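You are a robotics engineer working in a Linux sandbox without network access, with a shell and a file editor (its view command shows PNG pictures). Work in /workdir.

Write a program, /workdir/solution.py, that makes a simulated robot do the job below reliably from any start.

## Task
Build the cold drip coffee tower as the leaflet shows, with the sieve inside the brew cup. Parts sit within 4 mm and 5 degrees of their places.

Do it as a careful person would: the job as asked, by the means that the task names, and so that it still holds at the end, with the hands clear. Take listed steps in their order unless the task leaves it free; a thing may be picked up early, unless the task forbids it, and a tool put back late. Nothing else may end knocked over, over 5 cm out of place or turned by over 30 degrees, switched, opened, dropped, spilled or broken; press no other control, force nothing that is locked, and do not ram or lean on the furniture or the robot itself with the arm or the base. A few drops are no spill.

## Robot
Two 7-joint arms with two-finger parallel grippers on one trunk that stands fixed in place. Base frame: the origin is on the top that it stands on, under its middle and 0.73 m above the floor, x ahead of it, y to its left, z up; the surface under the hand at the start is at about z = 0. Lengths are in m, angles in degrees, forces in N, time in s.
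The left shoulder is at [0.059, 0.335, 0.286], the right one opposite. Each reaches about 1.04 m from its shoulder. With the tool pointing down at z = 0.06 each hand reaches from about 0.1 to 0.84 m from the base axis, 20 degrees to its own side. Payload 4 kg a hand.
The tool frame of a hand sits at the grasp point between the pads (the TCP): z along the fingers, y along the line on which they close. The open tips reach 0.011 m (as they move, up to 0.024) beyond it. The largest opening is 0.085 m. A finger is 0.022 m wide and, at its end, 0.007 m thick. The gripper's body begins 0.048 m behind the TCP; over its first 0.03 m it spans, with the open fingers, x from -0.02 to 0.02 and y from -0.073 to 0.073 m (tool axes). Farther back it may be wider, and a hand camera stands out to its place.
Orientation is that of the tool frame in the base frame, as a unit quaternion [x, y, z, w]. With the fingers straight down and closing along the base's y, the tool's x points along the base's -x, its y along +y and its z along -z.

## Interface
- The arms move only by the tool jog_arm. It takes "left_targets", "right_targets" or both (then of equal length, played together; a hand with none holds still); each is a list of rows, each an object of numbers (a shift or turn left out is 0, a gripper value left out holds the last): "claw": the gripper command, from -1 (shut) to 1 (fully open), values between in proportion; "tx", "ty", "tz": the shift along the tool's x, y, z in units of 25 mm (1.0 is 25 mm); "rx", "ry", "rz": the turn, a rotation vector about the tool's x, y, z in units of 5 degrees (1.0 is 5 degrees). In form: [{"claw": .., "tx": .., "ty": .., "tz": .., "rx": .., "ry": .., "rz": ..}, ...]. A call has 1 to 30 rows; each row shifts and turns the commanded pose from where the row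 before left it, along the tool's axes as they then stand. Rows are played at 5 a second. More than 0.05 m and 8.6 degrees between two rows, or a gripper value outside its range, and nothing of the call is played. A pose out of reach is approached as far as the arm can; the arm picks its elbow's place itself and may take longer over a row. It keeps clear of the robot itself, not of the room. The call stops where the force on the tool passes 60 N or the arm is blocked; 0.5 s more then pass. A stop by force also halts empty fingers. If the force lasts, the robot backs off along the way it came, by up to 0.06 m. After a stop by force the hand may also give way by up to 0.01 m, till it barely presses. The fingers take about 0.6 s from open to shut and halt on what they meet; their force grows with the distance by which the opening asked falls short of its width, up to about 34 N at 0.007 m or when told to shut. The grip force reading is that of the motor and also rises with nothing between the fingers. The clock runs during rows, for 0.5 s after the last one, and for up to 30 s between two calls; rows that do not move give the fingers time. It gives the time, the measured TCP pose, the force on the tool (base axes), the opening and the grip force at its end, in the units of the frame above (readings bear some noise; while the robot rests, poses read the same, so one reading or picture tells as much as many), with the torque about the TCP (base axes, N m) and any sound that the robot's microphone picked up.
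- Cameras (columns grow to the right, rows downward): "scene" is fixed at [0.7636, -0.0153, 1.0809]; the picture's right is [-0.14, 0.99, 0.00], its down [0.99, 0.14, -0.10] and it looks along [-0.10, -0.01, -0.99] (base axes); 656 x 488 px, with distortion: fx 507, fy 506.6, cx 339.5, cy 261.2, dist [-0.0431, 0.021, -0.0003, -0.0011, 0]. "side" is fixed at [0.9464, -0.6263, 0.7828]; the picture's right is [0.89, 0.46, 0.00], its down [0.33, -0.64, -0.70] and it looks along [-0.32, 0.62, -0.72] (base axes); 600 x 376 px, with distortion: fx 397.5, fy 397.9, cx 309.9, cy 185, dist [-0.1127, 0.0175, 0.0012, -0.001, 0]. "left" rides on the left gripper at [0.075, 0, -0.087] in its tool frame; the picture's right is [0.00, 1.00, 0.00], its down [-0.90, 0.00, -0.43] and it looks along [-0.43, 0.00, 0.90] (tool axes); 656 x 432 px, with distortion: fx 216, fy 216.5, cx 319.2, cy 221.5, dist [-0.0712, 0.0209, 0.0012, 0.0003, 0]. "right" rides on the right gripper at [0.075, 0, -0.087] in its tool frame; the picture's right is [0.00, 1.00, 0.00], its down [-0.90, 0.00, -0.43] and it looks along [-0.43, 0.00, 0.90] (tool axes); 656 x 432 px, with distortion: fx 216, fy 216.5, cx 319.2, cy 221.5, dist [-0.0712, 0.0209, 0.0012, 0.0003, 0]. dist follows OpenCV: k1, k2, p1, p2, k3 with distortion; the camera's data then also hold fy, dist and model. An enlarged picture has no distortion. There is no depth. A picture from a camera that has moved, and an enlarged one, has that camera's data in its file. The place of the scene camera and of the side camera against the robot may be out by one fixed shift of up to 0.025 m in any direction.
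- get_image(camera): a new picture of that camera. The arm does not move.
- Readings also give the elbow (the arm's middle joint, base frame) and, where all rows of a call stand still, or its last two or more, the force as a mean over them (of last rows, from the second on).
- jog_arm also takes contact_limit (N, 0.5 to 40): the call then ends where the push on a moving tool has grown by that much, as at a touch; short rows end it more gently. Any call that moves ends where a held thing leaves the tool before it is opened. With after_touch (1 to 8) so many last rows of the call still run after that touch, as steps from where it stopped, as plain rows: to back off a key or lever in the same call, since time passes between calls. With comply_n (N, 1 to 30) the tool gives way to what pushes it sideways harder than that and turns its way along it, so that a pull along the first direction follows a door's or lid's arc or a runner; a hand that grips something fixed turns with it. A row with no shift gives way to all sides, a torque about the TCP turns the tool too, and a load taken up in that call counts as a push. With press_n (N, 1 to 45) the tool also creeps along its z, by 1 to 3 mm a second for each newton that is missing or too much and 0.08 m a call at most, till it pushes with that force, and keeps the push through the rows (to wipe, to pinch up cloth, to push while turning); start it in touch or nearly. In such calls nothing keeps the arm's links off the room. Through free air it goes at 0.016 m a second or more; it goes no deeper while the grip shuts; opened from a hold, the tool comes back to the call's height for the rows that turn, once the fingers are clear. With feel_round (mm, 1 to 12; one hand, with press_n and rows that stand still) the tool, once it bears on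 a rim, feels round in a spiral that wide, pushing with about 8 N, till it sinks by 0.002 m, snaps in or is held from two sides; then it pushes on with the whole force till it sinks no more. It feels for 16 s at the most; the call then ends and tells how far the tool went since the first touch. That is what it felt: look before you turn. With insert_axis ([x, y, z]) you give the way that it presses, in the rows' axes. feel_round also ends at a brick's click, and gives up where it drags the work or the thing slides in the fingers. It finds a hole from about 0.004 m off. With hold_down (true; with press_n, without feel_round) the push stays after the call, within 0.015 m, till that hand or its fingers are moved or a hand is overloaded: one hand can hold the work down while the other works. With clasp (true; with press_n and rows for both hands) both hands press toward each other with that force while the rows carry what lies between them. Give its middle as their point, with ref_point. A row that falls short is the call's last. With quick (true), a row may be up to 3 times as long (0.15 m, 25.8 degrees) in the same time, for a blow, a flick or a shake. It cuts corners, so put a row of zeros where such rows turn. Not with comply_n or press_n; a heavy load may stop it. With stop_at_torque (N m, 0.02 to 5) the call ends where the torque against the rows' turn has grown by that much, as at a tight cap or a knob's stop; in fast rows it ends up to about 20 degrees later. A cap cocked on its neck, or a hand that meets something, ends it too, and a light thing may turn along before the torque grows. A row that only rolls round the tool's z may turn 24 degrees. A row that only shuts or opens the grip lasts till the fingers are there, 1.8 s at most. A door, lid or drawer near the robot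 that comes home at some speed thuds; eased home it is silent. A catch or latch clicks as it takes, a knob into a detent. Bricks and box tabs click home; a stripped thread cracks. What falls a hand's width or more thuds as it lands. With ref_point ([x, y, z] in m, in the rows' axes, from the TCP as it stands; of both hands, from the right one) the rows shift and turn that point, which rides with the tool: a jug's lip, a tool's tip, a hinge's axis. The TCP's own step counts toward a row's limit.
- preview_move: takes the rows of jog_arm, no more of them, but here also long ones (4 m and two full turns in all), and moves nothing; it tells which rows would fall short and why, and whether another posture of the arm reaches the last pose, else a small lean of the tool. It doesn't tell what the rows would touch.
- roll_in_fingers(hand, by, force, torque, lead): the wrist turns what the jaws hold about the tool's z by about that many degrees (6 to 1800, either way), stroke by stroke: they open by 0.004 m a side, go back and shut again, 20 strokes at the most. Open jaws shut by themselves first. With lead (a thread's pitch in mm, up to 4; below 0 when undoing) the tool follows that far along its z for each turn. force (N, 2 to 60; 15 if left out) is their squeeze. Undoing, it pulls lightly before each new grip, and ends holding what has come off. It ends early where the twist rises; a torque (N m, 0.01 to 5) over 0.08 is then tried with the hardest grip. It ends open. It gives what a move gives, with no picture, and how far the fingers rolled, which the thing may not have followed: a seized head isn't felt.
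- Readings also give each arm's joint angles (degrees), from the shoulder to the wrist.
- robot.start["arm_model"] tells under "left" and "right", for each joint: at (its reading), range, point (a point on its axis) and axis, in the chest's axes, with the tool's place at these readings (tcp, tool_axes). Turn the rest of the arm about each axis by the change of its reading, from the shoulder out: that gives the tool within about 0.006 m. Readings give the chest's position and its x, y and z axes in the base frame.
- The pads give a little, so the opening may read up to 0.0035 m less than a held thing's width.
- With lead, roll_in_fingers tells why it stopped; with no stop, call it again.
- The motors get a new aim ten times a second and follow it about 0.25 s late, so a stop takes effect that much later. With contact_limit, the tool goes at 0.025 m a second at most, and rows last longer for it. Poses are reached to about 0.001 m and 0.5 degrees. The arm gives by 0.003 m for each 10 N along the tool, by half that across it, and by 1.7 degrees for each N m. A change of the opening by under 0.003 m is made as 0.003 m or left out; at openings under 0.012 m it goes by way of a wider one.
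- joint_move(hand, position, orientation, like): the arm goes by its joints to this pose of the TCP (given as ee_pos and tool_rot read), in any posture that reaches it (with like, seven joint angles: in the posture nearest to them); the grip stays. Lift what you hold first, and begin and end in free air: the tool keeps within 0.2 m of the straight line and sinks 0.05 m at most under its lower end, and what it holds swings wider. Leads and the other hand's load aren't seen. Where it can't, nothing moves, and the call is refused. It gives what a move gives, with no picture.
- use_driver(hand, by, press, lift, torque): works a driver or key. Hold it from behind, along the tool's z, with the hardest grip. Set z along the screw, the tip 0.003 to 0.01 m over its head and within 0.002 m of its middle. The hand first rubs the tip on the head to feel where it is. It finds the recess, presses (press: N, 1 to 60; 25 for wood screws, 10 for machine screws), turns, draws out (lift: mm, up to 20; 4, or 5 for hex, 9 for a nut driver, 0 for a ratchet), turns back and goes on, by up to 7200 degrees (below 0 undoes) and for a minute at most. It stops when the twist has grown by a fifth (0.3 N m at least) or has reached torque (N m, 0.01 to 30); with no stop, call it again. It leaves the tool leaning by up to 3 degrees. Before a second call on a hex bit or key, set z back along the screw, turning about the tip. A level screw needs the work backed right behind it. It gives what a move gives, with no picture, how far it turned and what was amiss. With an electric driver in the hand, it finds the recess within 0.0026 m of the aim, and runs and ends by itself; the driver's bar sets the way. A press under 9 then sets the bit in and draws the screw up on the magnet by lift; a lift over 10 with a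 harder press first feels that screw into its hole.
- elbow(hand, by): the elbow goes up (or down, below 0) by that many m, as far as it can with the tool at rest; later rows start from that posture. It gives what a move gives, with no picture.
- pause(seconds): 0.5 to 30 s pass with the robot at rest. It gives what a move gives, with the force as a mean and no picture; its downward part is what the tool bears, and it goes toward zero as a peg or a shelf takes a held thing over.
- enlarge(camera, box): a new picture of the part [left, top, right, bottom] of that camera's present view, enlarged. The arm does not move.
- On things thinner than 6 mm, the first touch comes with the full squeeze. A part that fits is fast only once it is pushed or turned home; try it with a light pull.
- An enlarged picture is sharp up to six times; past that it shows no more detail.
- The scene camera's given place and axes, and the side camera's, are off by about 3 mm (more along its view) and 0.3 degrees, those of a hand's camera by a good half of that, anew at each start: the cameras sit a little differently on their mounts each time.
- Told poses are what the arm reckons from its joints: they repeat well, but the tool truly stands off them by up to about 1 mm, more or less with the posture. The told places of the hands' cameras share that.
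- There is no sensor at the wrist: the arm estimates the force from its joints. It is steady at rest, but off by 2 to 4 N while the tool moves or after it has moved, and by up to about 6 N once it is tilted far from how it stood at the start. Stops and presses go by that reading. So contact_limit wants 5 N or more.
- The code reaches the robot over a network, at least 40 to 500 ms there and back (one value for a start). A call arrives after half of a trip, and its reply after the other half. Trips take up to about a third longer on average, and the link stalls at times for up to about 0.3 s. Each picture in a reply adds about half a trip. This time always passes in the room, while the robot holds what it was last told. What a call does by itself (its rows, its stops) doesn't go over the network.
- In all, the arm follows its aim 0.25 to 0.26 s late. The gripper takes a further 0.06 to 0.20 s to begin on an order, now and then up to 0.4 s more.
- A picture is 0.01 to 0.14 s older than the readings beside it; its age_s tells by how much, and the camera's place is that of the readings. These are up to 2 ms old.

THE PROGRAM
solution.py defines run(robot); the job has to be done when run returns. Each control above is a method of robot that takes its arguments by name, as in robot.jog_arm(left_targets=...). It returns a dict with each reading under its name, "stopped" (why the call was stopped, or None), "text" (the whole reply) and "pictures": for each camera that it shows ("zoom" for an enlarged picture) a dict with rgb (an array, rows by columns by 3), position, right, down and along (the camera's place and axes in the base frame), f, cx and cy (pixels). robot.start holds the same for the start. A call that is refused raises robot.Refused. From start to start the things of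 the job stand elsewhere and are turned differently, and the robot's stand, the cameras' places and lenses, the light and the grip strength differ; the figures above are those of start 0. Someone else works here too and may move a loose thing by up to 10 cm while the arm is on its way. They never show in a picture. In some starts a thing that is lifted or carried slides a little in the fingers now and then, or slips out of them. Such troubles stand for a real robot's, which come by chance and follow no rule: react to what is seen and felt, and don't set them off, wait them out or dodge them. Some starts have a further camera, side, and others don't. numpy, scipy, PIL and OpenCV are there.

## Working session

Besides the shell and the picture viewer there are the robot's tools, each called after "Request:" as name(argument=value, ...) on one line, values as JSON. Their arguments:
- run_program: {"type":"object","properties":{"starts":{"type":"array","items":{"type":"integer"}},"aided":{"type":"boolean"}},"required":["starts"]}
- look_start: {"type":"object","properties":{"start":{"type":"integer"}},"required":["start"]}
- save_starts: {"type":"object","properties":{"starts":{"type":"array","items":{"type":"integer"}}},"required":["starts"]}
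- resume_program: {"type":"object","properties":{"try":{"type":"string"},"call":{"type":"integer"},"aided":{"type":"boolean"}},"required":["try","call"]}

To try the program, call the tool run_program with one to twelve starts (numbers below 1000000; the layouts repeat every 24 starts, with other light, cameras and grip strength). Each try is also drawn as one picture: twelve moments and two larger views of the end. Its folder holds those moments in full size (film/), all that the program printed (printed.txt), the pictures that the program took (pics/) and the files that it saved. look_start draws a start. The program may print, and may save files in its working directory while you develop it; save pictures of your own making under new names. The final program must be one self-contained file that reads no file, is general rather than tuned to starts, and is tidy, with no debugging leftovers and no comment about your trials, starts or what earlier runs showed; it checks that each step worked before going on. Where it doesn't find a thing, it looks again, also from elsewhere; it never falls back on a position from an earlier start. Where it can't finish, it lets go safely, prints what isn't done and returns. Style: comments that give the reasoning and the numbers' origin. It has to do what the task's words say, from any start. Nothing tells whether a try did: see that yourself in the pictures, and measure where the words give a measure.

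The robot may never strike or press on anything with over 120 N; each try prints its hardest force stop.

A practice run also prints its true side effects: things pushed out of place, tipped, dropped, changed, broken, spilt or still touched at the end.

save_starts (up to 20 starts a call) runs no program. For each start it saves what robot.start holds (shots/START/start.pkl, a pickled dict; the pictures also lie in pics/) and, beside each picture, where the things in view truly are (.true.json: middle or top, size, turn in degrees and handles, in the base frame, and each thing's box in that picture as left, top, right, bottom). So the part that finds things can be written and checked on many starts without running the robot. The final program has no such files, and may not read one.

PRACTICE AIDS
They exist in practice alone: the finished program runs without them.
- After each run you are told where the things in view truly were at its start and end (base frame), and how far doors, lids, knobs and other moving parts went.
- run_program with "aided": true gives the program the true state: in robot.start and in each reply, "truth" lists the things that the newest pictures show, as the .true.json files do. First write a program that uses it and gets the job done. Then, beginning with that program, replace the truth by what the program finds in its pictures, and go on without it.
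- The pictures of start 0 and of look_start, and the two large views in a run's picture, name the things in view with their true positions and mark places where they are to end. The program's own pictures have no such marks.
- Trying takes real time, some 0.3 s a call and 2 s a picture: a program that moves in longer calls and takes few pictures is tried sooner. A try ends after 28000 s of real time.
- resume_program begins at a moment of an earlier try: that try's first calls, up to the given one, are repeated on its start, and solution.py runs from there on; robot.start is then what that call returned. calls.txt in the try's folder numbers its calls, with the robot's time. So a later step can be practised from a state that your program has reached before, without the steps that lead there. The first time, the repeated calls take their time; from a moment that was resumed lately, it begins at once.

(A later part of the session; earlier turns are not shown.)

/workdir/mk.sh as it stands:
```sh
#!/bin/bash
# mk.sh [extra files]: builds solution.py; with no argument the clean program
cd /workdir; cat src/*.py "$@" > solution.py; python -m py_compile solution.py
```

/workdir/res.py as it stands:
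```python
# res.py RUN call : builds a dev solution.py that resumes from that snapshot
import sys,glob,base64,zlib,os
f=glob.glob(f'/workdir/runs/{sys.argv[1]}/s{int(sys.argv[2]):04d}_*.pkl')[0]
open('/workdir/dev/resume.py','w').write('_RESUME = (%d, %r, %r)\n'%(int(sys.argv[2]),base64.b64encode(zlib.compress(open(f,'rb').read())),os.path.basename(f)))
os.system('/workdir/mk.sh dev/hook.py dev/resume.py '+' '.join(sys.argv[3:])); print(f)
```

```bash
cd /workdir && cat src/d_arm.py src/b_shapes.py
```

```text
# ---------------------------------------------------------------- the arms

DOWN = np.diag([-1.0, 1.0, -1.0])  # the tool pointing straight down
WIDEST = 85 * MM
ELBOW_UP = [-27, 13, 0, 85, 0, 82, 58]  # either arm's joint angles when it is parked with the elbow straight up


def fingertip(opening):
    """How far the fingertips stand beyond the TCP: 11 mm when open, 24 mm when shut, on links 57.5 mm long."""
    return 11 * MM + np.sqrt((57.5 * MM) ** 2 - (opening / 2 - 5.5 * MM) ** 2) - 44 * MM


@functools.cache
def hand_boxes(opening):
    """Low and high corners (tool frame) of boxes round the hand. The fingers' are tight, the others have 3 mm to spare."""
    half, end = opening / 2 / MM, fingertip(opening) / MM
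    finger = [((-11, half, end - 37.5), (11, half + 7.5, end)),
              ((-7, half + 7.5, end - 37.5), (7, half + 13.5, end - 6)),
              ((-20, half, -48), (20, half + 33, end - 37.5)),
              ((-20, half, -48), (20, half / 2 + 52, end - 55))]
    other = [((x0, -y1, z0), (x1, -y0, z1)) for (x0, y0, z0), (x1, y1, z1) in finger]
    palm, wrist, camera = ((-23, -76, -95), (23, 76, -47)), ((-58, -50, -360), (50, 50, -88)), ((30, -30, -115), (97, 30, -76))
    return np.array(finger + other + [palm, wrist, camera]) * MM


@functools.cache
def hand_skin(opening):
    """Points on the faces of those boxes, closest together on the smallest."""
    points = []
    for low, high in hand_boxes(opening):
        spacing = np.clip(np.prod(high - low) ** (1 / 3) / 4, 5 * MM, 18 * MM)
        lines = [np.linspace(a, b, 2 + int((b - a) / spacing)) for a, b in zip(low, high)]
        block = np.stack(np.meshgrid(*lines), -1).reshape(-1, 3)
        points.append(block[np.any(np.isclose(block, low) | np.isclose(block, high), 1)])
    return np.concatenate(points)


class Hand:
    """A hand at one moment, as something that hides things and is to be kept off."""

    def __init__(self, pose, opening):
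        self.pose = pose
        boxes = hand_boxes(round(float(np.clip(opening, 0, WIDEST)), 3))
        self.low, self.high = boxes[:, 0] - 2 * MM, boxes[:, 1] + 2 * MM

    def blocks(self, points, eye):
        p, way = self.pose.local(points)[:, None], ((eye - points) @ self.pose.R)[:, None] + 1e-12
        crossings = np.sort([(self.low - p) / way, (self.high - p) / way], 0)
        enter, leave = crossings[0].max(-1), crossings[1].min(-1)
        # A box that the ray leaves only beyond the eye is the camera's own housing.
        return np.any((enter < leave) & (leave > 0) & (leave < 1), 1)

    def gap(self, points):
        """The distance from a sausage that holds the whole hand and wrist."""
        q = self.pose.local(points)
        return norm(q - UP * np.clip(q[..., 2:], -0.3, -0.06)) - 0.11


class Arm:
    """One arm with its hand and camera. Its poses are the told ones plus the offset that the camera has shown."""

    def __init__(self, robot, name, readings):
        self.robot, self.name, self.readings = robot, name, readings
        self.side = 1 if name == "left" else -1
        self.camera = Camera(robot, name)
        self.mount = self.pose.inverse() * camera_pose(self.camera.lens)
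        model = robot.start["arm_model"][name]
        chest = Pose(readings["chest position"], np.transpose(readings["chest axes"]))
        first, second, _, elbow, _, wrist, _, tcp = chest.at([*model["point"], model["tcp"]])
        self.shoulder = np.r_[first[:2], second[2]]
        self.upper, self.fore, self.beyond = norm(elbow - second), norm(wrist - elbow), norm(tcp - wrist)
        self.load = None  # the thing held,
        self.in_hand = None  # its pose in the tool frame,
        self.held_width = None  # and the opening read on it

    @property
    def pose(self):
        return Pose(self.readings[self.name + "_ee_pos"] + self.camera.offset,
                    Rotation.from_quat(self.readings[self.name + "_tool_rot"]).as_matrix())

    @property
    def opening(self):
        return self.readings[self.name + "_gripper_width"]

    @property
    def hand(self):
        return Hand(self.pose, self.opening)

    @property
    def skin(self):
        """Points on the hand and its load, in the tool frame."""
        skin = hand_skin(round(float(np.clip(self.opening, 0, WIDEST)), 3))
        return np.r_[skin, self.in_hand.at(self.load.shape.skin)] if self.load else skin

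    def look(self, points, hands=()):
        return self.camera.look((self.pose * self.mount).shifted(-self.camera.offset), points, [self.hand, *hands])

    def pinched(self, thing):
        """The thing as flat pads hold a round part: its axis midway between them and square to their closing line."""
        if thing.shape.holes:
            return thing
        held = self.pose.inverse() * thing.pose
        pinch = held.p + held.axis * dot(UP * 12 * MM - held.p, held.axis)
        return Thing(thing.shape, self.pose * held.twisted(np.r_[0, -pinch[1], 0, swing(held.axis, held.axis * (1, 0, 1))], pinch))

    def wrist_line(self, tool):
        """The distance and way from the shoulder to the wrist, and the ways up and to the left across that line."""
        line = tool.p - tool.axis * self.beyond - self.shoulder
        way = unit(line)
        high = unit(UP - way * way[..., 2:])
        return norm(line), way, high, np.cross(high, way)

    def forearm(self, tool):
        """The wrist's distance, the forearm's way and the elbow's hinge at these tool poses, with the elbow as far out as now."""
        _, _, high, left = self.wrist_line(self.pose)
        elbow = self.readings[self.name + "_elbow"] - self.shoulder
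        swivel = np.arctan2(elbow @ left, elbow @ high)
        reach, way, high, left = self.wrist_line(tool)
        bulge = np.cos(swivel) * high + np.sin(swivel) * left
        cosine = np.clip((self.fore ** 2 - self.upper ** 2 + reach ** 2) / (2 * reach * self.fore), -1, 1)[..., None]
        return reach, cosine * way - np.sqrt(1 - cosine ** 2) * bulge, np.cross(bulge, way)

    def cloud(self, tool, skin):
        """For each tool pose, the points of skin, followed by points round the forearm, which is about 90 mm thick."""
        _, way, hinge = self.forearm(tool)
        forearm = Pose(tool.p - tool.axis * self.beyond, np.stack([hinge, np.cross(way, hinge), way], -1))
        sleeve = np.concatenate([45 * MM * around(12) - UP * back for back in np.linspace(0, self.fore, 12)])
        return np.concatenate([tool.at(skin), forearm.at(sleeve)], -2)

    def posture(self, tool):
        """The wrist's distance and its three angles at these tool poses."""
        reach, way, hinge = self.forearm(tool)
        sweep = np.arctan2(dot(tool.axis, hinge), dot(tool.axis, np.cross(hinge, way)))
        roll = np.arctan2(-dot(way, tool.R[..., 1]), dot(way, tool.R[..., 0]))
        return reach, sweep, angle(way, tool.axis), roll

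    def strain(self, tool):
        """0 where the arm is at ease and 1 where plans end; the joints' limits and the straight wrist lie at 1.5 or more."""
        reach, sweep, bend, roll = self.posture(tool)
        longest = self.upper + self.fore
        return np.max([0 * reach, (reach - longest + 0.075) / 0.05, (0.36 - reach) / 0.06, (np.abs(sweep) / DEG - 90) / 40,
                       (bend / DEG - 96) / 14, (35 - bend / DEG) / 15, (np.abs(roll) / DEG - 105) / 45], 0)

    def line(self, a, b, stride, ease=False):
        """Poses from a straight to b, rolling the way round on which the last joint does not pass its stop."""
        lean = swing(a.axis, b.axis)
        roll = turn_between(turn(lean) @ a.R, b.R)[2]
        roll += 2 * np.pi * np.round((self.posture(b)[3] - self.posture(a)[3] - roll) / (2 * np.pi))
        steps = [1.0] * int(np.ceil(max(norm(b.p - a.p) / stride, np.hypot(norm(lean), roll) / (8 * DEG), 0.5)))
        if ease and len(steps) > 1:
            steps = [0.25, 0.6, *steps[1:], 0.6, 0.25]
        shares = (np.cumsum([0, *steps]) / sum(steps))[:, None]
        return Pose(a.p + shares * (b.p - a.p), turn(shares * lean) @ a.R @ turn(shares * roll * UP))

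    def jog(self, rows, **options):
        """Plays the rows. Tells why they were stopped, if they were."""
        for first in range(0, len(rows), 30):
            self.readings.update(self.robot.jog_arm(**{self.name + "_targets": rows[first:first + 30]}, **options))
            if self.load:
                self.load.pose = self.pose * self.in_hand
                if self.opening < self.held_width - 6 * MM:
                    lost, self.load = self.load, None
                    raise Lost(lost, "slipped out of the fingers")
            if "thud" in self.readings["text"]:
                raise Upset("something was heard to fall")
            if self.readings["stopped"]:
                return self.readings["stopped"]
        return None

    def rows(self, goal, stride, ease):
        poses = self.line(self.pose, goal, stride, ease)
        shifts = np.einsum("ni,nij->nj", np.diff(poses.p, axis=0), poses.R[:-1]) / (25 * MM)
        turns = turn_between(poses.R[:-1], poses.R[1:]) / (5 * DEG)
        return [dict(zip(("tx", "ty", "tz", "rx", "ry", "rz"), map(float, row))) for row in np.c_[shifts, turns]]

    def move(self, goal, stride=40 * MM, within=6 * MM):
        """Goes straight through free air, and makes up what is left while that is more than within."""
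        for _ in range(3):
            stopped = self.jog(self.rows(goal, stride, True) + [{}])
            if stopped:
                raise Upset(f"the {self.name} arm was stopped: {stopped}")
            left = norm(self.pose.p - goal.p) + 0.08 * norm(turn_between(self.pose.R, goal.R))
            if left < within:
                return
        if left > within + 3 * MM:
            raise Trouble(f"the {self.name} arm does not reach {np.round(goal.p, 3)}")

    def unwind(self, goal):
        """If the shoulder or the wrist stands the other way round, where it soon meets a stop, goes there by the joints."""
        angles = self.readings[self.name + "_joint angles"]
        if abs(angles[0]) > 90 or min(angles[1], angles[5]) < 0:
            with contextlib.suppress(self.robot.Refused):  # it is tried again whenever the arm is parked
                self.readings.update(self.robot.joint_move(
                    hand=self.name, position=(goal.p - self.camera.offset).tolist(),
                    orientation=Rotation.from_matrix(goal.R).as_quat().tolist(), like=ELBOW_UP))

    def feel(self, goal, stride):
        """Goes slowly and stops at a touch; 7 N is just over what the force reading may err by. Tells the way left."""
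        self.jog(self.rows(goal, stride, False), contact_limit=7)
        return norm(self.pose.p - goal.p)

    def grip(self, opening):
        self.jog([{"claw": float(np.clip(2 * opening / WIDEST - 1, -1, 1))}])


# ---------------------------------------------------------------- the parts

class Shape:
    """A turned part. All figures are given in mm, with z = 0 at the part's lower end.

    outline: its (r, z) section, counter-clockwise.
    paint:   (colour, r, z) of spots that tell it from other round things.
    grips:   (width, z0, z1) of the stretches that the pads may hold.
    faint:   corners of the outline that show no edge to be trusted.
    opaque:  the sections that block the view, where part of it is glass.
    holes:   radius of the three post holes on the pitch circle.
    tip:     (r, z) of the brass that only one end of a long part has.
    lies:    the tilt of its axis in degrees when it lies on its side, which follows from the outline.
    """
    CELL, BORDER = 0.5 * MM, 50 * MM

    def __init__(self, name, outline, paint=(), grips=(), faint=(), opaque=None, holes=None, tip=None, lies=90):
        self.name, self.lies = name, lies
        self.outline = np.array(outline, float) * MM
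        self.paint = [(colour, r * MM, z * MM) for colour, r, z in paint]
        self.grips = np.array(grips, float).reshape(-1, 3) * MM
        self.corners = [corner for corner, raw in zip(self.outline, outline) if raw[0] > 0 and raw not in faint]
        self.holes = holes and holes * MM
        self.tip = tip and (tip[0] * MM, tip[1] * MM)
        self.turns = 3 if holes else 48  # how many ways round its axis it may be taken or set
        self.radius, self.height = self.outline.max(0)
        self.bound = np.hypot(self.radius, self.height / 2)
        self.stands = max(r for r, z in self.outline if z == 0) > 0.08 * self.height  # safely, on the bare mat
        self.sides = list(zip(self.outline, np.roll(self.outline, -1, 0)))
        self.walls = MM * np.array([(a, b) for section in opaque or [outline]
                                    for a, b in zip(section, section[1:] + section[:1]) if a[0] or b[0]], float)
        section = np.zeros((int((self.height + 2 * self.BORDER) / self.CELL),
                            int((self.radius + self.BORDER) / self.CELL)), np.uint8)
        cv2.fillPoly(section, [np.round((self.outline + (0, self.BORDER)) / self.CELL).astype(np.int32)], 1)
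        self.gaps = self.CELL * (cv2.distanceTransform(1 - section, cv2.DIST_L2, 5)
                                 - cv2.distanceTransform(section, cv2.DIST_L2, 5))
        self.skin = np.concatenate([r * around(max(6, int(2 * np.pi * r / (8 * MM)))) + UP * z for a, b in self.sides
                                    for r, z in np.linspace(a, b, 1 + int(norm(b - a) / (8 * MM)), endpoint=False)])

    def gap(self, points):
        """The distance of points (part frame) from the part: below 0 inside, and not told beyond BORDER."""
        rows = np.clip((points[..., 2] + self.BORDER) / self.CELL + 0.5, 0, self.gaps.shape[0] - 1)
        columns = np.minimum(np.hypot(points[..., 0], points[..., 1]) / self.CELL + 0.5, self.gaps.shape[1] - 1)
        return self.gaps[rows.astype(int), columns.astype(int)]

    def blocks(self, points, eye):
        """Which points (part frame) the part hides from the eye."""
        hidden = np.zeros(len(points), bool)
        way = unit(eye - points)
        near = norm(np.cross(UP * self.height / 2 - points, way)) < self.bound
        p, d = points[near].T[..., None], way[near].T[..., None]
        # Each wall lies on the cone dz * r = level + dr * z, which a ray meets at the roots of a quadratic.
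        (r0, z0), (dr, dz) = self.walls[:, 0].T, (self.walls[:, 1] - self.walls[:, 0]).T
        level = dz * r0 + dr * (p[2] - z0)
        a = dz ** 2 * (d[0] ** 2 + d[1] ** 2) - (dr * d[2]) ** 2 + 1e-30
        b = dz ** 2 * (p[0] * d[0] + p[1] * d[1]) - dr * d[2] * level
        c = dz ** 2 * (p[0] ** 2 + p[1] ** 2) - level ** 2
        for sign in (-1, 1):
            t = (sign * np.sqrt(np.maximum(b * b - a * c, 0)) - b) / a
            q = p + t * d
            r, z = np.hypot(q[0], q[1]) - r0, q[2] - z0
            along, across = (r * dr + z * dz) / (dr ** 2 + dz ** 2), (r * dz - z * dr) / np.hypot(dr, dz)
            hidden[near] |= ((t > 0.3 * MM) & (along > 0) & (along < 1) & (np.abs(across) < 0.005 * MM)).any(1)
        return hidden

    def edges(self, eye, spacing):
        """Points and tangents (part frame) along the creases and side outlines, as they lie for that eye."""
        points, tangents = [], []
        circles = [(r, UP * z) for r, z in self.corners]
        if self.holes:
            faces = [z for r, z in self.outline if r == self.radius]
            face = max(faces) if eye[2] > 0 else min(faces)
            circles += [(self.holes, PITCH * way + UP * face) for way in around(3)]
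        for r, centre in circles:
            ways = around(int(np.clip(2 * np.pi * r / spacing, 8, 100)))
            points.append(centre + r * ways)
            tangents.append(np.cross(UP, ways))
        distance, bearing = np.hypot(eye[0], eye[1]), np.arctan2(eye[1], eye[0])
        for (r0, z0), (r1, z1) in self.sides:
            if z1 - z0 < 2 * MM:
                continue
            # The outline lies where the wall's normal is square to the line of sight.
            cosine = (r0 + (r1 - r0) / (z1 - z0) * (eye[2] - z0)) / max(distance, 1e-6)
            if abs(cosine) >= 1:
                continue
            for side in (-1, 1):
                way = around(1, bearing + side * np.arccos(cosine))[0]
                a, b = r0 * way + UP * z0, r1 * way + UP * z1
                count = int(np.clip(norm(np.cross(b - a, unit(eye - a))) / spacing, 1, 40))
                points.append(a + (b - a) * ((np.arange(count) + 0.5) / count)[:, None])
                tangents.append(np.tile(unit(b - a), (count, 1)))
        return np.concatenate(points), np.concatenate(tangents)

    def lying(self, way):
        """Its axis when it lies on its side with its top that way."""
        return unit(way * (1, 1, 0)) * np.sin(self.lies * DEG) + UP * np.cos(self.lies * DEG)

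    def resting(self, middle, axis, level):
        """The pose with the middle over that point and the lowest corner on that level."""
        pose = Pose(np.asarray(middle) - unit(axis) * self.height / 2, frame_on(axis))
        lowest = np.min(self.outline[:, 1] * pose.axis[2] - self.outline[:, 0] * np.hypot(*pose.axis[:2]))
        return pose.shifted(UP * (level - lowest - pose.p[2]))


# The sizes were measured on enlarged pictures of the parts.
PITCH = 60 * MM  # radius of the circle on which the three posts stand
BASE = Shape("base", [(0, 0), (80, 0), (80, 20), (37.2, 20), (37.2, 25), (34.4, 25), (31.4, 22), (31.4, 20), (0, 20)],
             [("dark", 50, 20), ("dark", 72, 20), ("dark", 15, 20)], faint=[(80, 0), (31.4, 22)], holes=6.4)
CARAFE = Shape("carafe", [(0, 0), (27.5, 0), (30, 3), (30, 50.5), (23, 66.5), (23, 82), (19, 82), (19, 66.5), (0, 66.5)],
               [("black", 21, 82)], [(46, 66.5, 82), (60, 3, 50.5)], faint=[(27.5, 0), (30, 3)],
               opaque=[[(19, 66.5), (23, 66.5), (23, 82), (19, 82)]])
LONG_POST = Shape("long post", [(0, 0), (4, 0), (6, 3), (6, 14), (11, 14), (11, 130), (4.9, 130), (4.9, 146),
                                (2.7, 152), (0, 152)],
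                  [("light", 11, 40), ("light", 11, 75), ("light", 11, 110), ("light", 9, 130)], [(22, 14, 130)],
                  faint=[(6, 3), (4.9, 146)], tip=(4.9, 148))
# The flat pad in a ring's hole bears on its two edges, which makes the rim 2.3 mm wider to hold.
RING = Shape("ring", [(26.8, 0), (78, 0), (78, 9), (26.8, 9)], [("dark", 36, 9), ("dark", 72, 9)], [(53.5, 0, 9)],
             holes=5.6)
CUP = Shape("cup", [(0, 0), (24.3, 0), (26, 2), (26, 32), (32, 32), (32, 36), (26, 36), (26, 60), (24, 60), (23, 59),
                    (23, 4.5), (0, 4.5)],
            [("grey", 29, 36), ("grey", 25, 60), ("grey", 12, 4.5)], [(52, 36, 60)], faint=[(24.3, 0), (23, 59)], lies=79)
SIEVE = Shape("sieve", [(0, 0), (21.3, 0), (22, 0.8), (22, 3.6), (20, 4), (3, 4), (3, 31.5), (7, 31.5), (7, 42), (6, 44),
                        (0, 44)],
              [("grey", 19, 4), ("grey", 12, 4), ("brass", 3, 44)], [(14, 31.5, 43)], faint=[(21.3, 0), (7, 42)],
              tip=(7, 39), lies=111)
DISH = Shape("dish", [(0, 0), (22.5, 0), (22.5, 7), (27, 7), (27, 22), (25, 22), (23, 20), (23, 11.6), (0, 11.6)],
             [("grey", 26, 22), ("grey", 4, 11.6), ("grey", 21, 11.6)], [(54, 7, 22)], faint=[(22.5, 0), (23, 20)])
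SHORT_POST = Shape("short post", [(0, 15), (5.2, 15), (5.2, 2), (6.7, 0), (11, 0), (11, 85), (4.5, 85), (4.5, 94),
                                  (2.5, 99), (0, 99)],
                   [("dark", 11, 20), ("dark", 11, 45), ("dark", 11, 70), ("dark", 9, 85)], [(22, 0, 85)],
                   faint=[(5.2, 15), (5.2, 2), (4.5, 94)], tip=(4.5, 92))
SPOUT = [(0, 0), (3, 0), (5, 5), (5, 15.4), (22, 15.4), (26, 19.5), (26, 29), (30, 29), (30, 33)]
RESERVOIR = Shape("reservoir", SPOUT + [(30, 104), (27, 104), (27, 33), (0, 33)],
                  [("blue", 26, 40), ("blue", 26, 70), ("blue", 26, 100), ("blue", 14, 33)], [(60, 33, 104)],
                  faint=[(5, 5), (26, 19.5), (27, 33)], opaque=[SPOUT + [(0, 33)]], tip=(5, 8))
LID = Shape("lid", [(3.5, 0), (24.7, 0), (26.5, 2.5), (26.5, 7), (30, 7), (30, 19), (5.6, 19), (3.5, 16.5)],
            [("light", 11, 19), ("light", 24, 19), ("light", 11, 0), ("light", 21, 0)], [(60, 7, 19)], faint=[(26.5, 2.5)])
ROD = Shape("rod", [(0, 0), (1, 0), (3, 6), (3, 81), (7.8, 81), (7.8, 96), (6.8, 97), (0, 97)],
            [("brass", 4, 97), ("light", 7.8, 89)], [(16, 81, 97), (6, 6, 81)], faint=[(1, 0), (3, 6)], tip=(7.8, 90), lies=86.3)
STAND = Shape("stand", [(17, 0), (30, 0), (30, 17), (17, 17)], [("light", 24, 17)])
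# What the parts are laid out on counts only as something to keep off, so these sizes are rounded up.
RACK = Shape("rack", [(0, 0), (32, 0), (32, 14.5), (0, 14.5)])
PEG = Shape("peg", [(0, 0), (6, 0), (6, 14), (0, 14)])
BLOCK = Shape("block", [(0, 0), (22, 0), (22, 30), (0, 30)])
BARS = Shape("bars", [(31, 0), (73, 0), (73, 9), (31, 9)])


class Thing:
    """A shape at a pose."""

    def __init__(self, shape, pose):
        self.shape, self.pose = shape, pose

    @property
    def middle(self):
        return self.pose.at(UP * self.shape.height / 2)

    @property
    def skin(self):
        return self.pose.at(self.shape.skin)

    def box(self, margin):
        """The low and high corners of a box round the thing."""
        axis = self.pose.axis
        half = np.abs(axis) * self.shape.height / 2 + np.sqrt(np.maximum(1 - axis ** 2, 0)) * self.shape.radius + margin
        return self.middle - half, self.middle + half

    def surroundings(self, margin):
        """The thing's outside, pushed out by the margin."""
        skin = self.skin
        return skin + margin * unit(skin - self.middle)

    @property
    def upright(self):
        return angle(self.pose.axis, UP) < 8 * DEG

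    def matches(self, other):
        """Whether the other is the same shape at much the same pose."""
        return (other.shape is self.shape and norm(self.middle - other.middle) < 12 * MM
                and angle(self.pose.axis, other.pose.axis) < 25 * DEG)

    def gap(self, points):
        return self.shape.gap(self.pose.local(points))

    def blocks(self, points, eye):
        return self.shape.blocks(self.pose.local(points), self.pose.local(eye))

    def twisted(self, twist, about):
        return Thing(self.shape, self.pose.twisted(twist, about))

    def reversed(self):
        """The thing end for end, with its longest wall where it is now."""
        a, b = max(self.shape.sides, key=lambda side: side[1][1] - side[0][1])
        return self.twisted(np.r_[0, 0, 0, self.pose.R[:, 0] * np.pi], self.pose.at(UP * (a[1] + b[1]) / 2))
```

```bash
cd /workdir && cat dev/hook.py sm.py; cat t42.py; ls runs | tail -20
```

```text
# ================= development hook (never in the final program)
import pickle as _pk, time as _tm, traceback as _tb, os as _os
_LOG = open('log.txt', 'w'); _S = dict(n=0, job=None, t0=_tm.time())
np.set_printoptions(precision=2, suppress=True, linewidth=200)
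def log(*a):
    j = _S['job']; print('%6.1f' % (j.arms[0].readings['time_s'] if j else 0), *a, file=_LOG, flush=True)
def _th(t):
    return (t.shape.name, np.array(t.pose.p), np.array(t.pose.R))
def _vw(v):
    return dict(pic=dict(rgb=cv2.imencode('.png', (v.rgb * 255 + 0.5).astype(np.uint8))[1], position=np.array(v.told.p), right=np.array(v.told.R[:, 0]), down=np.array(v.told.R[:, 1]),
                         along=np.array(v.told.R[:, 2]), f=v.f, cx=v.centre[0], cy=v.centre[1]), name=v.camera.name, error=v.camera.error.copy(), offset=np.array(v.camera.offset), mat=v.camera.mat,
                shift=np.array(v.shift), hands=[(np.array(h.pose.p), np.array(h.pose.R), h.low, h.high) for h in v.hands])
def _dump(tag, **kw):
    _S['n'] += 1; name = 'd%03d_%s.pkl' % (_S['n'], tag.replace(' ', '_'))
    _pk.dump(kw, open(name, 'wb')); return name
def _desc(t):
    return '%s %s tilt %.1f' % (t.shape.name, np.round(t.pose.p * 1000, 1), angle(t.pose.axis, UP) / DEG)
def _wrap(owner, name, after=None, before=None):
    old = owner[name] if isinstance(owner, dict) else getattr(owner, name)
    def new(*a, **k):
        t = _tm.process_time(); b = before(*a, **k) if before else None
        r = old(*a, **k)
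        if after: after(r, b, _tm.process_time() - t, *a, **k)
        return r
    if isinstance(owner, dict): owner[name] = new
    else: setattr(owner, name, new)
def _loc(r, b, dt, views, thing, others, coarse, fine, coloured=False, count=3, trust=0):
    if coloured: return
    n = _dump('loc_' + thing.shape.name, views=[_vw(v) for v in views], thing=_th(thing), found=_th(r[0]), others=[_th(o) for o in others], coarse=coarse, fine=fine)
    log('  locate', n[:4], _desc(r[0]), 'moved', (r[0].middle - thing.middle) * 1000, '%.1fdeg' % (norm(turn_between(thing.pose.R, r[0].pose.R)) / DEG), 'agr', np.array([agreement([v], [r[0]], others) for v in views]), 'shifts', *[v.shift * 1000 for v in views], '%.1fs' % dt)
_wrap(globals(), 'locate', _loc)
def _find(r, b, dt, self, shape, views, places, fallen=False):
    if not fallen: return
    n = _dump('find_' + shape.name, views=[_vw(v) for v in views], places=places, tower=[_th(t) for t in self.tower], fixtures=[_th(t) for t in self.fixtures], loose=[_th(t) for t in self.loose], level=self.level, truth=_S['truth'], changes=self.changes)
    log('FIND', n[:4], shape.name, '%.1fs' % dt, views[0].camera.name, 'changes', self.changes is not None and int(self.changes.sum()))
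    for t, v in r[:5]: log('     ', _desc(t), '%.2f' % v, 'credit', self.credit(t))
_wrap(Table, 'find', _find)
_wrap(Table, 'gather', lambda r, b, dt, self, views: (log('gather %.1fs' % dt, 'missing', [s.name for s in self.missing()], 'stand', self.stand and _desc(self.stand)), [log('   ', _desc(t), '%.2f' % likeness([best_view(views, t.middle)], t, self.things(t))) for t in self.loose]))
_wrap(Job, 'verify', lambda r, b, dt, self, t: log('  VERIFY', r, _desc(t)))
_wrap(Job, 'inspect', lambda r, b, dt, self, arm, t, h: log('  inspected', _desc(t), '%.2f' % r))
_wrap(Planner, 'shoving', lambda r, b, dt, self, t: log('SHOVE', _desc(t), r and (r[0].name, r[1].at(UP * fingertip(0)) * 1000, (r[2].p - r[1].p) * 1000, r[1].axis), '%.1fs' % dt))
def _confirm(r, b, dt, self, views, things):
    n = _dump('confirm', views=[_vw(v) for v in views], things=[_th(t) for t in things], all=[_th(t) for t in self.things()]) if r else '-'
    log('  confirm', n[:4], [(t.shape.name, round(float(likeness([best_view(views, t.middle)], t, self.things(t))), 2)) for t in things], 'ABSENT' * bool(r), [t.shape.name for t in r])
_wrap(Table, 'confirm', _confirm)
_wrap(globals(), 'calibrate', lambda r, b, dt, views, *a: log('calibrate', views[0].camera.name, _desc(r), views[0].camera.error[:3] * 1000, views[0].camera.error[3:] / DEG, np.array([agreement([v], [r], ()) for v in views]), *[v.shift * 1000 for v in views]))
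_wrap(Planner, 'choose', lambda r, b, dt, *a: log('CHOOSE', r and (r[0].name, _desc(r[1]), 'tilt %.0f' % (angle(r[2].pose.axis, -UP) / DEG), r[2].pose.p * 1000, 'slack', r[2].slack, 'cost %.2f' % r[2].cost), '%.1fs' % dt))
def _move(r, b, dt, self, goal, *a, **k):
    e = norm(self.pose.p - goal.p) * 1000
    j = np.array(self.readings[self.name + '_joint angles'])
    if _S.get('verbose') or e > 2 or np.any(np.abs(j) > (168, 120, 168, 142, 168, 114, 170)):
        log('    move', self.name, goal.p, 'err %.1f mm %.2f deg' % (e, norm(turn_between(self.pose.R, goal.R)) / DEG), 'j', j.round().astype(int), 'pred', np.round(np.array(self.posture(self.pose)[1:]) / DEG).astype(int), 'strain %.2f' % self.strain(self.pose))
_wrap(Arm, 'move', _move)
_wrap(Arm, 'feel', lambda r, b, dt, self, *a: log('  feel', self.name, 'left %.1f' % (r * 1000), 'F', np.array(self.readings[self.name + '_ft_force']), 'j', np.round(self.readings[self.name + '_joint angles']).astype(int), self.readings['stopped'] or ''))
_wrap(Arm, 'grip', lambda r, b, dt, self, w: log('  grip', self.name, '%.1f -> %.1f' % (w * 1000, self.opening * 1000), self.readings[self.name + '_gripper_force']))
def _jog(r, b, dt, self, *a, **k):
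    t = self.readings['text'].split('time_s')[0].strip()
    snd = [l for l in self.readings['text'].split('\n') if 'sound' in l.lower() or 'heard' in l.lower()]
    if len(t) > 2 or snd: log('    TEXT', t[:200], snd)
_wrap(Arm, 'jog', _jog)
_wrap(Planner, 'route', lambda r, b, dt, self, arm, goal: (dt > 3 or _S.get('verbose')) and log('    route', arm.name, len(r), '%.1fs' % dt))
_wrap(Job, 'insert', lambda r, b, dt, self, arm, place, d: log('  insert', r, 'miss %.1f' % (self.miss(arm.load, place, place.drop) * 1000)))
_wrap(Job, 'next_step', lambda r, b, dt, self: log('PLACED', _desc(self.table.tower[-1]), 'off', (self.table.tower[-1].middle - self.table.foot)[:2] * 1000, 'cpu %.0f real %.0f' % (dt, _tm.time() - _S['t0'])))
_old_trouble = Trouble.__init__
def _tr(self, msg): _old_trouble(self, msg); log('TROUBLE', msg)
Trouble.__init__ = _tr
def dev(job, robot):
    job.build(); job.finish()
# ---- snapshots for resume_program
import io as _io, base64 as _b64, zlib as _zl
class _Pk(_pk.Pickler):
    def persistent_id(self, o):
        if o is _S.get('robot'): return ('robot',)
        if o is _S['robot'].Refused: return ('refused',)
        if isinstance(o, np.ndarray) and o.dtype == np.float32 and o.ndim == 3: return ('zip', _zl.compress((np.clip(o, 0, 1) * 255 + 0.5).astype(np.uint8).tobytes()), o.shape)
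        if isinstance(o, Shape): return ('shape', o.name)
        if isinstance(o, type) and globals().get(o.__name__) is o: return ('class', o.__name__)
        if isinstance(o, np.ndarray) and o.dtype == np.uint8 and o.ndim == 3: return ('image', o.shape)
class _Up(_pk.Unpickler):
    def persistent_load(self, i):
        if i[0] == 'robot': return _S['robot']
        if i[0] == 'refused': return _S['robot'].Refused
        if i[0] == 'zip': return np.frombuffer(_zl.decompress(i[1]), np.uint8).reshape(i[2]) / np.float32(255)
        if i[0] == 'image': return np.zeros(i[1], np.uint8)
        if i[0] == 'class': return globals()[i[1]]
        return next(s for s in globals().values() if isinstance(s, Shape) and s.name == i[1])
def _snap(tag):
    f = _io.BytesIO(); _Pk(f).dump(_S['job']); name = 's%04d_%s.pkl' % (_S['calls'], tag.replace(' ', '_'))
    open(name, 'wb').write(f.getvalue()); log('SNAP', name)
_SEEN = {}
def _truth(tr):
    _S['truth'] = tr; j = _S['job']
    for t in (tr['things'] if isinstance(tr, dict) else tr):
        if t['name'] in ('green counter mat', 'platter'): continue
        c = np.array(t.get('centre', (0, 0, 0))); old = _SEEN.setdefault(t['name'], [])
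        if not any(norm(c - o) < 0.004 for o in old):
            old.append(c)
            if _S['calls'] > 12 and not any(norm(x.middle - c) < 0.004 for x in j.table.things()) and not any(a.load and norm(a.load.middle - c) < 0.004 for a in j.arms): log('      TRUTH', t['name'], c * 1000, 'tilt', t.get('tilt'))
class _Counted:
    def __init__(self, robot): self._r = robot; self.start = robot.start; self.Refused = robot.Refused
    def __getattr__(self, name):
        def call(**k):
            _S['calls'] += 1
            if _S.get('pending'): _truth(_S.pop('pending'))
            r = getattr(self._r, name)(**k)
            if r.get('truth'): _S['pending'] = r['truth']; _S['truth'] = r['truth']
            return r
        return call
_wrap(Job, 'next_step', lambda r, b, dt, self: _snap('step%d' % (len(self.table.tower) - 1)))
_wrap(Job, 'get_ready', lambda r, b, dt, self: _snap('ready'))
_wrap(Job, 'survey', None, lambda self: self.failures and _snap('survey'))
_RESUME = None
def run(robot):
    robot = _S['robot'] = _Counted(robot); _S['truth'] = robot.start.get('truth'); _S['calls'] = 0
    if _RESUME:
        _S['calls'] = _RESUME[0]; job = _Up(_io.BytesIO(_zl.decompress(_b64.b64decode(_RESUME[1])))).load()
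        fresh = Table()
        if 'tower' in vars(job.table): job.table.seated = dict(enumerate(vars(job.table).pop('tower')))
        if 'mat' in vars(job): job.table.mat = vars(job).pop('mat'); job.table.last_view, job.table.last_parts = job.table.first_view, job.table.first_parts
        for k, v in vars(fresh).items(): vars(job.table).setdefault(k, v)
    else:
        job = Job(robot)
    _S['job'] = job
    try:
        if _RESUME and 'survey' in _RESUME[2]:
            job.failures = min(job.failures, 1)
        dev(job, robot)
    except Exception:
        log(_tb.format_exc()); print(_tb.format_exc()[-1200:])
    import resource; log('END real %.0f rss %d MB' % (_tm.time() - _S['t0'], resource.getrusage(0).ru_maxrss / 1024))
_wrap(Arm, 'unwind', lambda r, b, dt, self, g: list(b) != list(self.readings[self.name + '_joint angles']) and log('TEXT UNWIND', self.name, b, self.readings[self.name + '_joint angles'], self.pose.p, self.readings['text'][:150]), lambda self, g: list(self.readings[self.name + '_joint angles']))
_wrap(Job, 'audit', lambda r, b, dt, self: log('AUDIT ok'), lambda self: log('AUDIT begins'))
import sys as _sys
_old_likeness = likeness
def likeness(views, thing, others):
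    r = _old_likeness(views, thing, others); who = _sys._getframe(1).f_code.co_name
    if who in ('audit', 'sight'): log('  LIKE', who, thing.shape.name, '%.2f' % r, 'agr %.2f' % agreement(views, [thing], others), 'marks', [len(v.marks([thing], others, 5)[0]) for v in views])
    return r
# sm.py RUN : compact summary of all starts of a run
import sys,glob,re,numpy as np
for d in sorted(glob.glob(f'/workdir/runs/{sys.argv[1]}_*'),key=lambda s:int(s.split('start')[-1])):
    try: L=open(d+'/log.txt').read().split('\n')
    except OSError: continue
    pl=[l for l in L if 'PLACED' in l]
    print('==',d.split('/')[-1],len(pl),'placed',[l for l in L if 'END' in l], 'insertFalse',sum('insert False' in l for l in L))
    last='ready'
    for l in L:
        if 'PLACED' in l: last=' '.join(l.split()[2:4]).split('[')[0]
        if re.search('TROUBLE|TEXT|Traceback|Error|insert False',l): print('   ',l[:150],'| after',last)
from devlib import *
job=snap('026_start107','step14'); t=job.table; shape=ROD
thing=[x for x in t.loose if x.shape is shape][0]; t.loose.remove(thing)
for c,az in (((677,86),164),((673,116),-90),((661,58),-125),((635,25),30),((656,73),87),((505,215),-147),((671,84),105),((640,123),-37)):
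    x=Thing(shape,shape.resting(np.r_[c,0]*MM,shape.lying(around(1,az*DEG)[0]),t.level)); t.loose.append(x)
    t0=time.time(); sh=job.plan.shoving(x)
    rooms=[round(float(t.clearance(np.linspace(p/6,p,6)[:,None]+x.skin,[x]).min()*1000)) for p in around(4,az*DEG)*0.03]
    print(c,az,sh and (sh[0].name,np.round((sh[2].p-sh[1].p)*1000),np.round(sh[1].axis,2)),'rooms',rooms,'%.0fs'%(time.time()-t0)); t.loose.remove(x)
019_start25
019_start26
023_start26
023_start36
023_start37
023_start59
023_start80
023_start81
024_start100
024_start52
024_start59
024_start72
024_start83
024_start96
025_start59
026_start107
026_start109
026_start111
026_start120
026_start124
```

```bash
cd /workdir && ls runs/026_start107/s0* | tail -8; ls runs/026_start109/s0* | tail -12; python res.py 026_start107 676; sed -n 670,680p runs/026_start107/calls.txt | cut -c1-150
```

```text
runs/026_start107/s0656_step14.pkl
runs/026_start107/s0676_survey.pkl
runs/026_start107/s0690_survey.pkl
runs/026_start107/s0705_survey.pkl
runs/026_start107/s0715_survey.pkl
runs/026_start107/s0727_survey.pkl
runs/026_start107/s0742_survey.pkl
runs/026_start107/s0753_survey.pkl
runs/026_start109/s0620_step11.pkl
runs/026_start109/s0661_step12.pkl
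runs/026_start109/s0697_step13.pkl
runs/026_start109/s0733_step14.pkl
runs/026_start109/s0776_step15.pkl
runs/026_start109/s0782_survey.pkl
runs/026_start109/s0794_survey.pkl
runs/026_start109/s0806_survey.pkl
runs/026_start109/s0818_survey.pkl
runs/026_start109/s0827_survey.pkl
runs/026_start109/s0837_survey.pkl
runs/026_start109/s0847_survey.pkl
/workdir/runs/026_start107/s0676_survey.pkl
670 1023.2 s jog_arm
671 1024.1 s jog_arm
672 1025.3 s jog_arm
673 1027.6 s jog_arm
674 1030.0 s jog_arm
675 1032.8 s jog_arm
676 1035.8 s jog_arm
677 1038.8 s jog_arm
678 1038.9 s enlarge
679 1039.0 s enlarge
680 1039.1 s enlarge
```

Request:
resume_program(try="026_start107", call=676, aided=true)

```text
start 107: the program ran to its end; ended at 1600 s after 167 calls; force stops 0; side effects: none; picture: runs/027_start107/film.png
truly, at the start (base frame, m): long post middle [0.695, -0.175, 0.085], turned 90.0 degrees; short post middle [0.695, 0.325, 0.058], turned 90.0 degrees; long post middle [0.695, -0.235, 0.085], turned 90.0 degrees; short post middle [0.695, 0.385, 0.058], turned 90.0 degrees; long post middle [0.695, -0.295, 0.085], turned 90.0 degrees; short post middle [0.695, 0.445, 0.058], turned 90.0 degrees; wooden ring middle [0.525, -0.245, 0.023], turned 90.0 degrees; wooden ring middle [0.525, 0.395, 0.023], turned 90.0 degrees; small carafe middle [0.484, -0.116, 0.049], turned -99.0 degrees; steel brew cup middle [0.617, -0.114, 0.038], turned 4.0 degrees; coffee sieve middle [0.712, -0.127, 0.03], turned -95.0 degrees; white drip dish middle [0.624, 0.231, 0.019], turned -167.0 degrees; blue water reservoir middle [0.577, 0.182, 0.037], turned -115.0 degrees; reservoir lid middle [0.71, 0.261, 0.018], turned 0.0 degrees; brass valve rod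 middle [0.704, 0.126, 0.057], turned 90.0 degrees; coffee tower leaflet middle [0.236, -0.038, 0.133], turned 76.0 degrees
truly, at the end (base frame, m): long post middle [0.49, 0.075, 0.09], turned 105.0 degrees; short post middle [0.579, 0.024, 0.202], turned 75.0 degrees; long post middle [0.58, 0.127, 0.09], turned 102.0 degrees; short post middle [0.58, 0.127, 0.202], turned 90.0 degrees; long post middle [0.58, 0.023, 0.09], turned 150.0 degrees; short post middle [0.49, 0.075, 0.202], turned 45.0 degrees; wooden ring middle [0.55, 0.075, 0.242], turned -30.0 degrees; wooden ring middle [0.55, 0.075, 0.148], turned -30.0 degrees; small carafe middle [0.55, 0.075, 0.069], turned -100.0 degrees; steel brew cup middle [0.55, 0.075, 0.15], turned 19.0 degrees; coffee sieve middle [0.551, 0.074, 0.146], turned -99.0 degrees; white drip dish middle [0.55, 0.075, 0.184], turned -168.0 degrees; blue water reservoir middle [0.549, 0.075, 0.269], turned -89.0 degrees; reservoir lid middle [0.55, 0.076, 0.324], turned -15.0 degrees; brass valve rod middle [0.49, 0.206, 0.014], turned 123.0 degrees
Trouble: the rod had to be pushed into the open.
Trouble: the rod could not be taken as it lay.
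Trouble: the rod had to be pushed into the open.
Trouble: the rod had to be pushed into the open.
Trouble: the rod had to be pushed into the open.
Trouble: the rod had to be pushed into the open.
Trouble: the rod could not be taken as it lay.
Trouble: the rod could not be taken as it lay.
Trouble: the rod could not be taken as it lay.
Not in place: rod.
```

```bash
cd /workdir && grep -v "locate\|confirm" runs/027_start107/log.txt | cut -c1-190 | head -120
```

```text
1035.8 SNAP s0676_survey.pkl
1038.9       TRUTH brass valve rod [505. 215.  14.] tilt 86
1038.9 FIND d001 rod 33.4s scene changes 31309
1038.9       rod [715.  124.    7.6] tilt 0.0 0.54 credit [0.89]
1038.9       rod [455.6 355.2  10.2] tilt 86.3 0.52 credit [1.]
1038.9       rod [432.9 171.1  31.7] tilt 99.3 0.52 credit [1.]
1038.9       rod [559.3 248.2   8.6] tilt 70.8 0.48 credit [1.]
1038.9       rod [479.7 347.9  31.6] tilt 93.0 0.46 credit [1.]
1074.5 TROUBLE the rod is not where it was seen
1074.5   VERIFY False rod [715.  124.    7.6] tilt 0.0
1080.1 TROUBLE the rod is not where it was seen
1080.1   VERIFY False rod [455.6 355.2  10.2] tilt 86.3
1086.6   inspected rod [546.4 240.8  10.2] tilt 86.3 0.68
1086.6   VERIFY True rod [546.4 240.8  10.2] tilt 86.3
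1086.6 CHOOSE None 2.8s
1096.1   inspected rod [546.9 241.   10.2] tilt 86.3 0.69
1096.1   VERIFY True rod [546.9 241.   10.2] tilt 86.3
1096.1 CHOOSE None 2.6s
1096.1 CHOOSE ('left', 'rod [634.7 274.7  10.2] tilt 86.3', 'tilt 90', array([-19.45,   0.  ,  97.  ]), 'slack', 0.008, 'cost 8.19') 1.2s
1096.1 CHOOSE None 2.4s
1096.1 CHOOSE ('left', 'rod [660.5 240.5  10.2] tilt 86.3', 'tilt 75', array([-19.12,   0.  ,  99.44]), 'slack', 0.008, 'cost 6.42') 1.1s
1096.1 CHOOSE None 2.6s
1096.1 CHOOSE ('left', 'rod [620.5 308.9  10.2] tilt 86.3', 'tilt 90', array([-19.45,   0.  ,  97.  ]), 'slack', 0.008, 'cost 8.19') 1.4s
1096.1 CHOOSE None 2.5s
1096.1 CHOOSE ('left', 'rod [606.3 226.3  10.2] tilt 86.3', 'tilt 75', array([-19.12,   0.  ,  99.44]), 'slack', 0.008, 'cost 6.42') 1.1s
1096.1 CHOOSE None 2.6s
1096.1 CHOOSE ('left', 'rod [606.3 323.1  10.2] tilt 86.3', 'tilt 90', array([-19.45,   0.  ,  97.  ]), 'slack', 0.008, 'cost 8.19') 1.2s
1096.1 CHOOSE None 2.6s
1096.1 SHOVE rod [546.9 241.   10.2] tilt 86.3 ('left', array([558.74, 248.6 ,  14.82]), array([-25.2 , -16.28,   0.  ]), array([-0.  , -0.42, -0.91])) 0.1s
1120.4   grip left 0.0 -> 0.0 28.4
1128.1   feel left left 0.8 F [-1.7  0.7  0.2] j [-21  51 -24  94 -10  40 -20] 
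1130.3   feel left left 1.0 F [-1.3  2.4  1.3] j [-21  49 -25 100 -11  36 -20] 
1133.5 TROUBLE the rod had to be pushed into the open
1133.5 SNAP s0706_survey.pkl
1136.9 FIND d009 rod 25.9s scene changes 296
1136.9       rod [537.2 229.2  21.6] tilt 93.7 0.76 credit [1.]
1136.9       rod [543.1 238.    8.6] tilt 70.8 0.66 credit [1.]
1136.9       rod [548.4 232.5  32.2] tilt 98.4 0.64 credit [1.]
1136.9       rod [565.3 247.9  10.2] tilt 86.3 0.62 credit [0.99]
1136.9       rod [537.1 232.   14.3] tilt 82.8 0.62 credit [1.]
1168.5   inspected rod [543.9 239.9  10.2] tilt 86.3 0.72
1168.5   VERIFY True rod [543.9 239.9  10.2] tilt 86.3
1168.5 CHOOSE None 2.3s
1176.2   inspected rod [544.5 240.2  10.2] tilt 86.3 0.69
1176.2   VERIFY True rod [544.5 240.2  10.2] tilt 86.3
1176.2 CHOOSE None 2.4s
1176.2 CHOOSE ('left', 'rod [632.2 274.1  10.2] tilt 86.3', 'tilt 90', array([-19.45,   0.  ,  97.  ]), 'slack', 0.008, 'cost 8.19') 1.2s
1176.2 CHOOSE None 2.4s
1176.2 CHOOSE ('left', 'rod [658.  239.9  10.2] tilt 86.3', 'tilt 75', array([-19.12,   0.  ,  99.44]), 'slack', 0.008, 'cost 6.42') 1.0s
1176.2 CHOOSE None 2.4s
1176.2 CHOOSE ('left', 'rod [618.  308.4  10.2] tilt 86.3', 'tilt 90', array([-19.45,   0.  ,  97.  ]), 'slack', 0.008, 'cost 8.19') 1.4s
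1176.2 CHOOSE None 2.3s
1176.2 CHOOSE ('left', 'rod [603.8 225.7  10.2] tilt 86.3', 'tilt 75', array([-19.12,   0.  ,  99.44]), 'slack', 0.008, 'cost 6.42') 1.1s
1176.2 CHOOSE None 2.2s
1176.2 CHOOSE ('left', 'rod [603.8 322.5  10.2] tilt 86.3', 'tilt 90', array([-19.45,   0.  ,  97.  ]), 'slack', 0.008, 'cost 8.19') 1.1s
1176.2 CHOOSE None 2.2s
1176.2 SHOVE rod [544.5 240.2  10.2] tilt 86.3 None 0.1s
1176.2 TROUBLE the rod could not be taken as it lay
1176.2 SNAP s0720_survey.pkl
1201.0 CHOOSE None 2.6s
1210.4   inspected rod [544.1 239.6  10.2] tilt 86.3 0.66
1210.4   VERIFY True rod [544.1 239.6  10.2] tilt 86.3
1210.4 CHOOSE None 2.5s
1210.4 CHOOSE ('left', 'rod [631.9 273.3  10.2] tilt 86.3', 'tilt 90', array([-19.45,   0.  ,  97.  ]), 'slack', 0.008, 'cost 8.19') 1.4s
1210.4 CHOOSE None 2.5s
1210.4 CHOOSE ('left', 'rod [657.7 239.1  10.2] tilt 86.3', 'tilt 90', array([-19.45,   0.  ,  97.  ]), 'slack', 0.008, 'cost 8.19') 1.5s
1210.4 CHOOSE None 2.7s
1210.4 CHOOSE ('left', 'rod [617.7 307.6  10.2] tilt 86.3', 'tilt 90', array([-19.45,   0.  ,  97.  ]), 'slack', 0.008, 'cost 8.19') 1.6s
1210.4 CHOOSE None 2.6s
1210.4 CHOOSE ('left', 'rod [603.5 224.9  10.2] tilt 86.3', 'tilt 75', array([-19.12,   0.  ,  99.44]), 'slack', 0.008, 'cost 6.42') 1.4s
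1210.4 CHOOSE None 2.6s
1210.4 CHOOSE ('left', 'rod [603.5 321.7  10.2] tilt 86.3', 'tilt 90', array([-19.45,   0.  ,  97.  ]), 'slack', 0.004, 'cost 9.69') 1.7s
1210.4 CHOOSE None 2.4s
1210.4 SHOVE rod [544.1 239.6  10.2] tilt 86.3 ('left', array([555.89, 247.28,  11.93]), array([-25.18, -16.3 ,   0.  ]), array([-0.09, -0.15, -0.98])) 0.1s
1236.3   grip left 0.0 -> 0.0 28.1
1245.5   feel left left 0.6 F [-0.8  1.5  0.3] j [ -5  49 -14  89   2  48 -39] 
1247.7   feel left left 2.0 F [1.5 1.7 4. ] j [ -3  46 -14  94   1  44 -40] 
1247.7       TRUTH brass valve rod [495. 208.  14.] tilt 86
1250.8 TROUBLE the rod had to be pushed into the open
1250.8 SNAP s0739_survey.pkl
1254.2 FIND d016 rod 25.6s scene changes 301
1254.2       rod [525.6 219.6  24.2] tilt 95.3 0.63 credit [0.99]
1254.2       rod [526.  225.6  10.1] tilt 79.2 0.63 credit [1.]
1254.2       rod [537.7 212.1  68.2] tilt 124.3 0.61 credit [1.]
1254.2       rod [563.1 243.1  10.2] tilt 86.3 0.49 credit [0.99]
1254.2       rod [511.3 212.7  39.4] tilt 104.6 0.48 credit [0.83]
1285.5   inspected rod [536.3 234.6  10.2] tilt 86.3 0.72
1285.5   VERIFY True rod [536.3 234.6  10.2] tilt 86.3
1285.5 CHOOSE None 3.1s
1294.2   inspected rod [536.9 235.2  10.2] tilt 86.3 0.73
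1294.2   VERIFY True rod [536.9 235.2  10.2] tilt 86.3
1294.2 CHOOSE None 2.7s
1294.2 CHOOSE ('left', 'rod [644.5 269.1  10.2] tilt 86.3', 'tilt 75', array([-19.12,   0.  ,  99.44]), 'slack', 0.004, 'cost 7.92') 1.6s
1294.2 CHOOSE None 2.5s
1294.2 CHOOSE ('left', 'rod [650.4 234.9  10.2] tilt 86.3', 'tilt 75', array([-19.12,   0.  ,  99.44]), 'slack', 0.008, 'cost 6.42') 1.1s
1294.2 CHOOSE None 2.4s
1294.2 CHOOSE ('left', 'rod [610.4 323.4  10.2] tilt 86.3', 'tilt 90', array([-19.45,   0.  ,  97.  ]), 'slack', 0.008, 'cost 8.19') 1.3s
1294.2 CHOOSE None 2.4s
1294.2 CHOOSE ('left', 'rod [596.1 220.7  10.2] tilt 86.3', 'tilt 90', array([-19.45,   0.  ,  97.  ]), 'slack', 0.008, 'cost 8.19') 1.3s
1294.2 CHOOSE None 2.4s
1294.2 CHOOSE ('left', 'rod [596.1 317.5  10.2] tilt 86.3', 'tilt 90', array([-19.45,   0.  ,  97.  ]), 'slack', 0.008, 'cost 8.19') 1.4s
1294.2 CHOOSE None 2.5s
1294.2 SHOVE rod [536.9 235.2  10.2] tilt 86.3 ('left', array([548.76, 242.77,  33.99]), array([-25.28, -16.16,   0.  ]), array([-0.41, -0.71, -0.57])) 0.3s
1318.9   grip left 0.0 -> 0.0 28.1
1327.6   feel left left 0.9 F [-2.5  1.5  0.8] j [-19  72 -14  58 -26  91 -13] 
1329.7   feel left left 0.7 F [-1.6  2.   1.8] j [-19  69 -14  66 -26  85 -12] 
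1332.9 TROUBLE the rod had to be pushed into the open
1332.9 SNAP s0759_survey.pkl
1336.6 FIND d021 rod 23.0s scene changes 261
1336.6       rod [529.6 224.6  21.6] tilt 93.7 0.77 credit [1.]
1336.6       rod [526.7 224.3  15.1] tilt 89.8 0.61 credit [1.]
1336.6       rod [524.6 224.8   9.2] tilt 76.7 0.61 credit [1.]
1336.6       rod [537.3 212.5  66.9] tilt 123.4 0.60 credit [1.]
1336.6       rod [417.3 168.1  10.2] tilt 86.3 0.52 credit [0.94]
1365.3   inspected rod [536.4 234.5  10.2] tilt 86.3 0.73
1365.3   VERIFY True rod [536.4 234.5  10.2] tilt 86.3
1365.3 CHOOSE None 2.2s
1372.7   inspected rod [537.1 234.9  10.2] tilt 86.3 0.71
1372.7   VERIFY True rod [537.1 234.9  10.2] tilt 86.3
1372.7 CHOOSE None 2.2s
```

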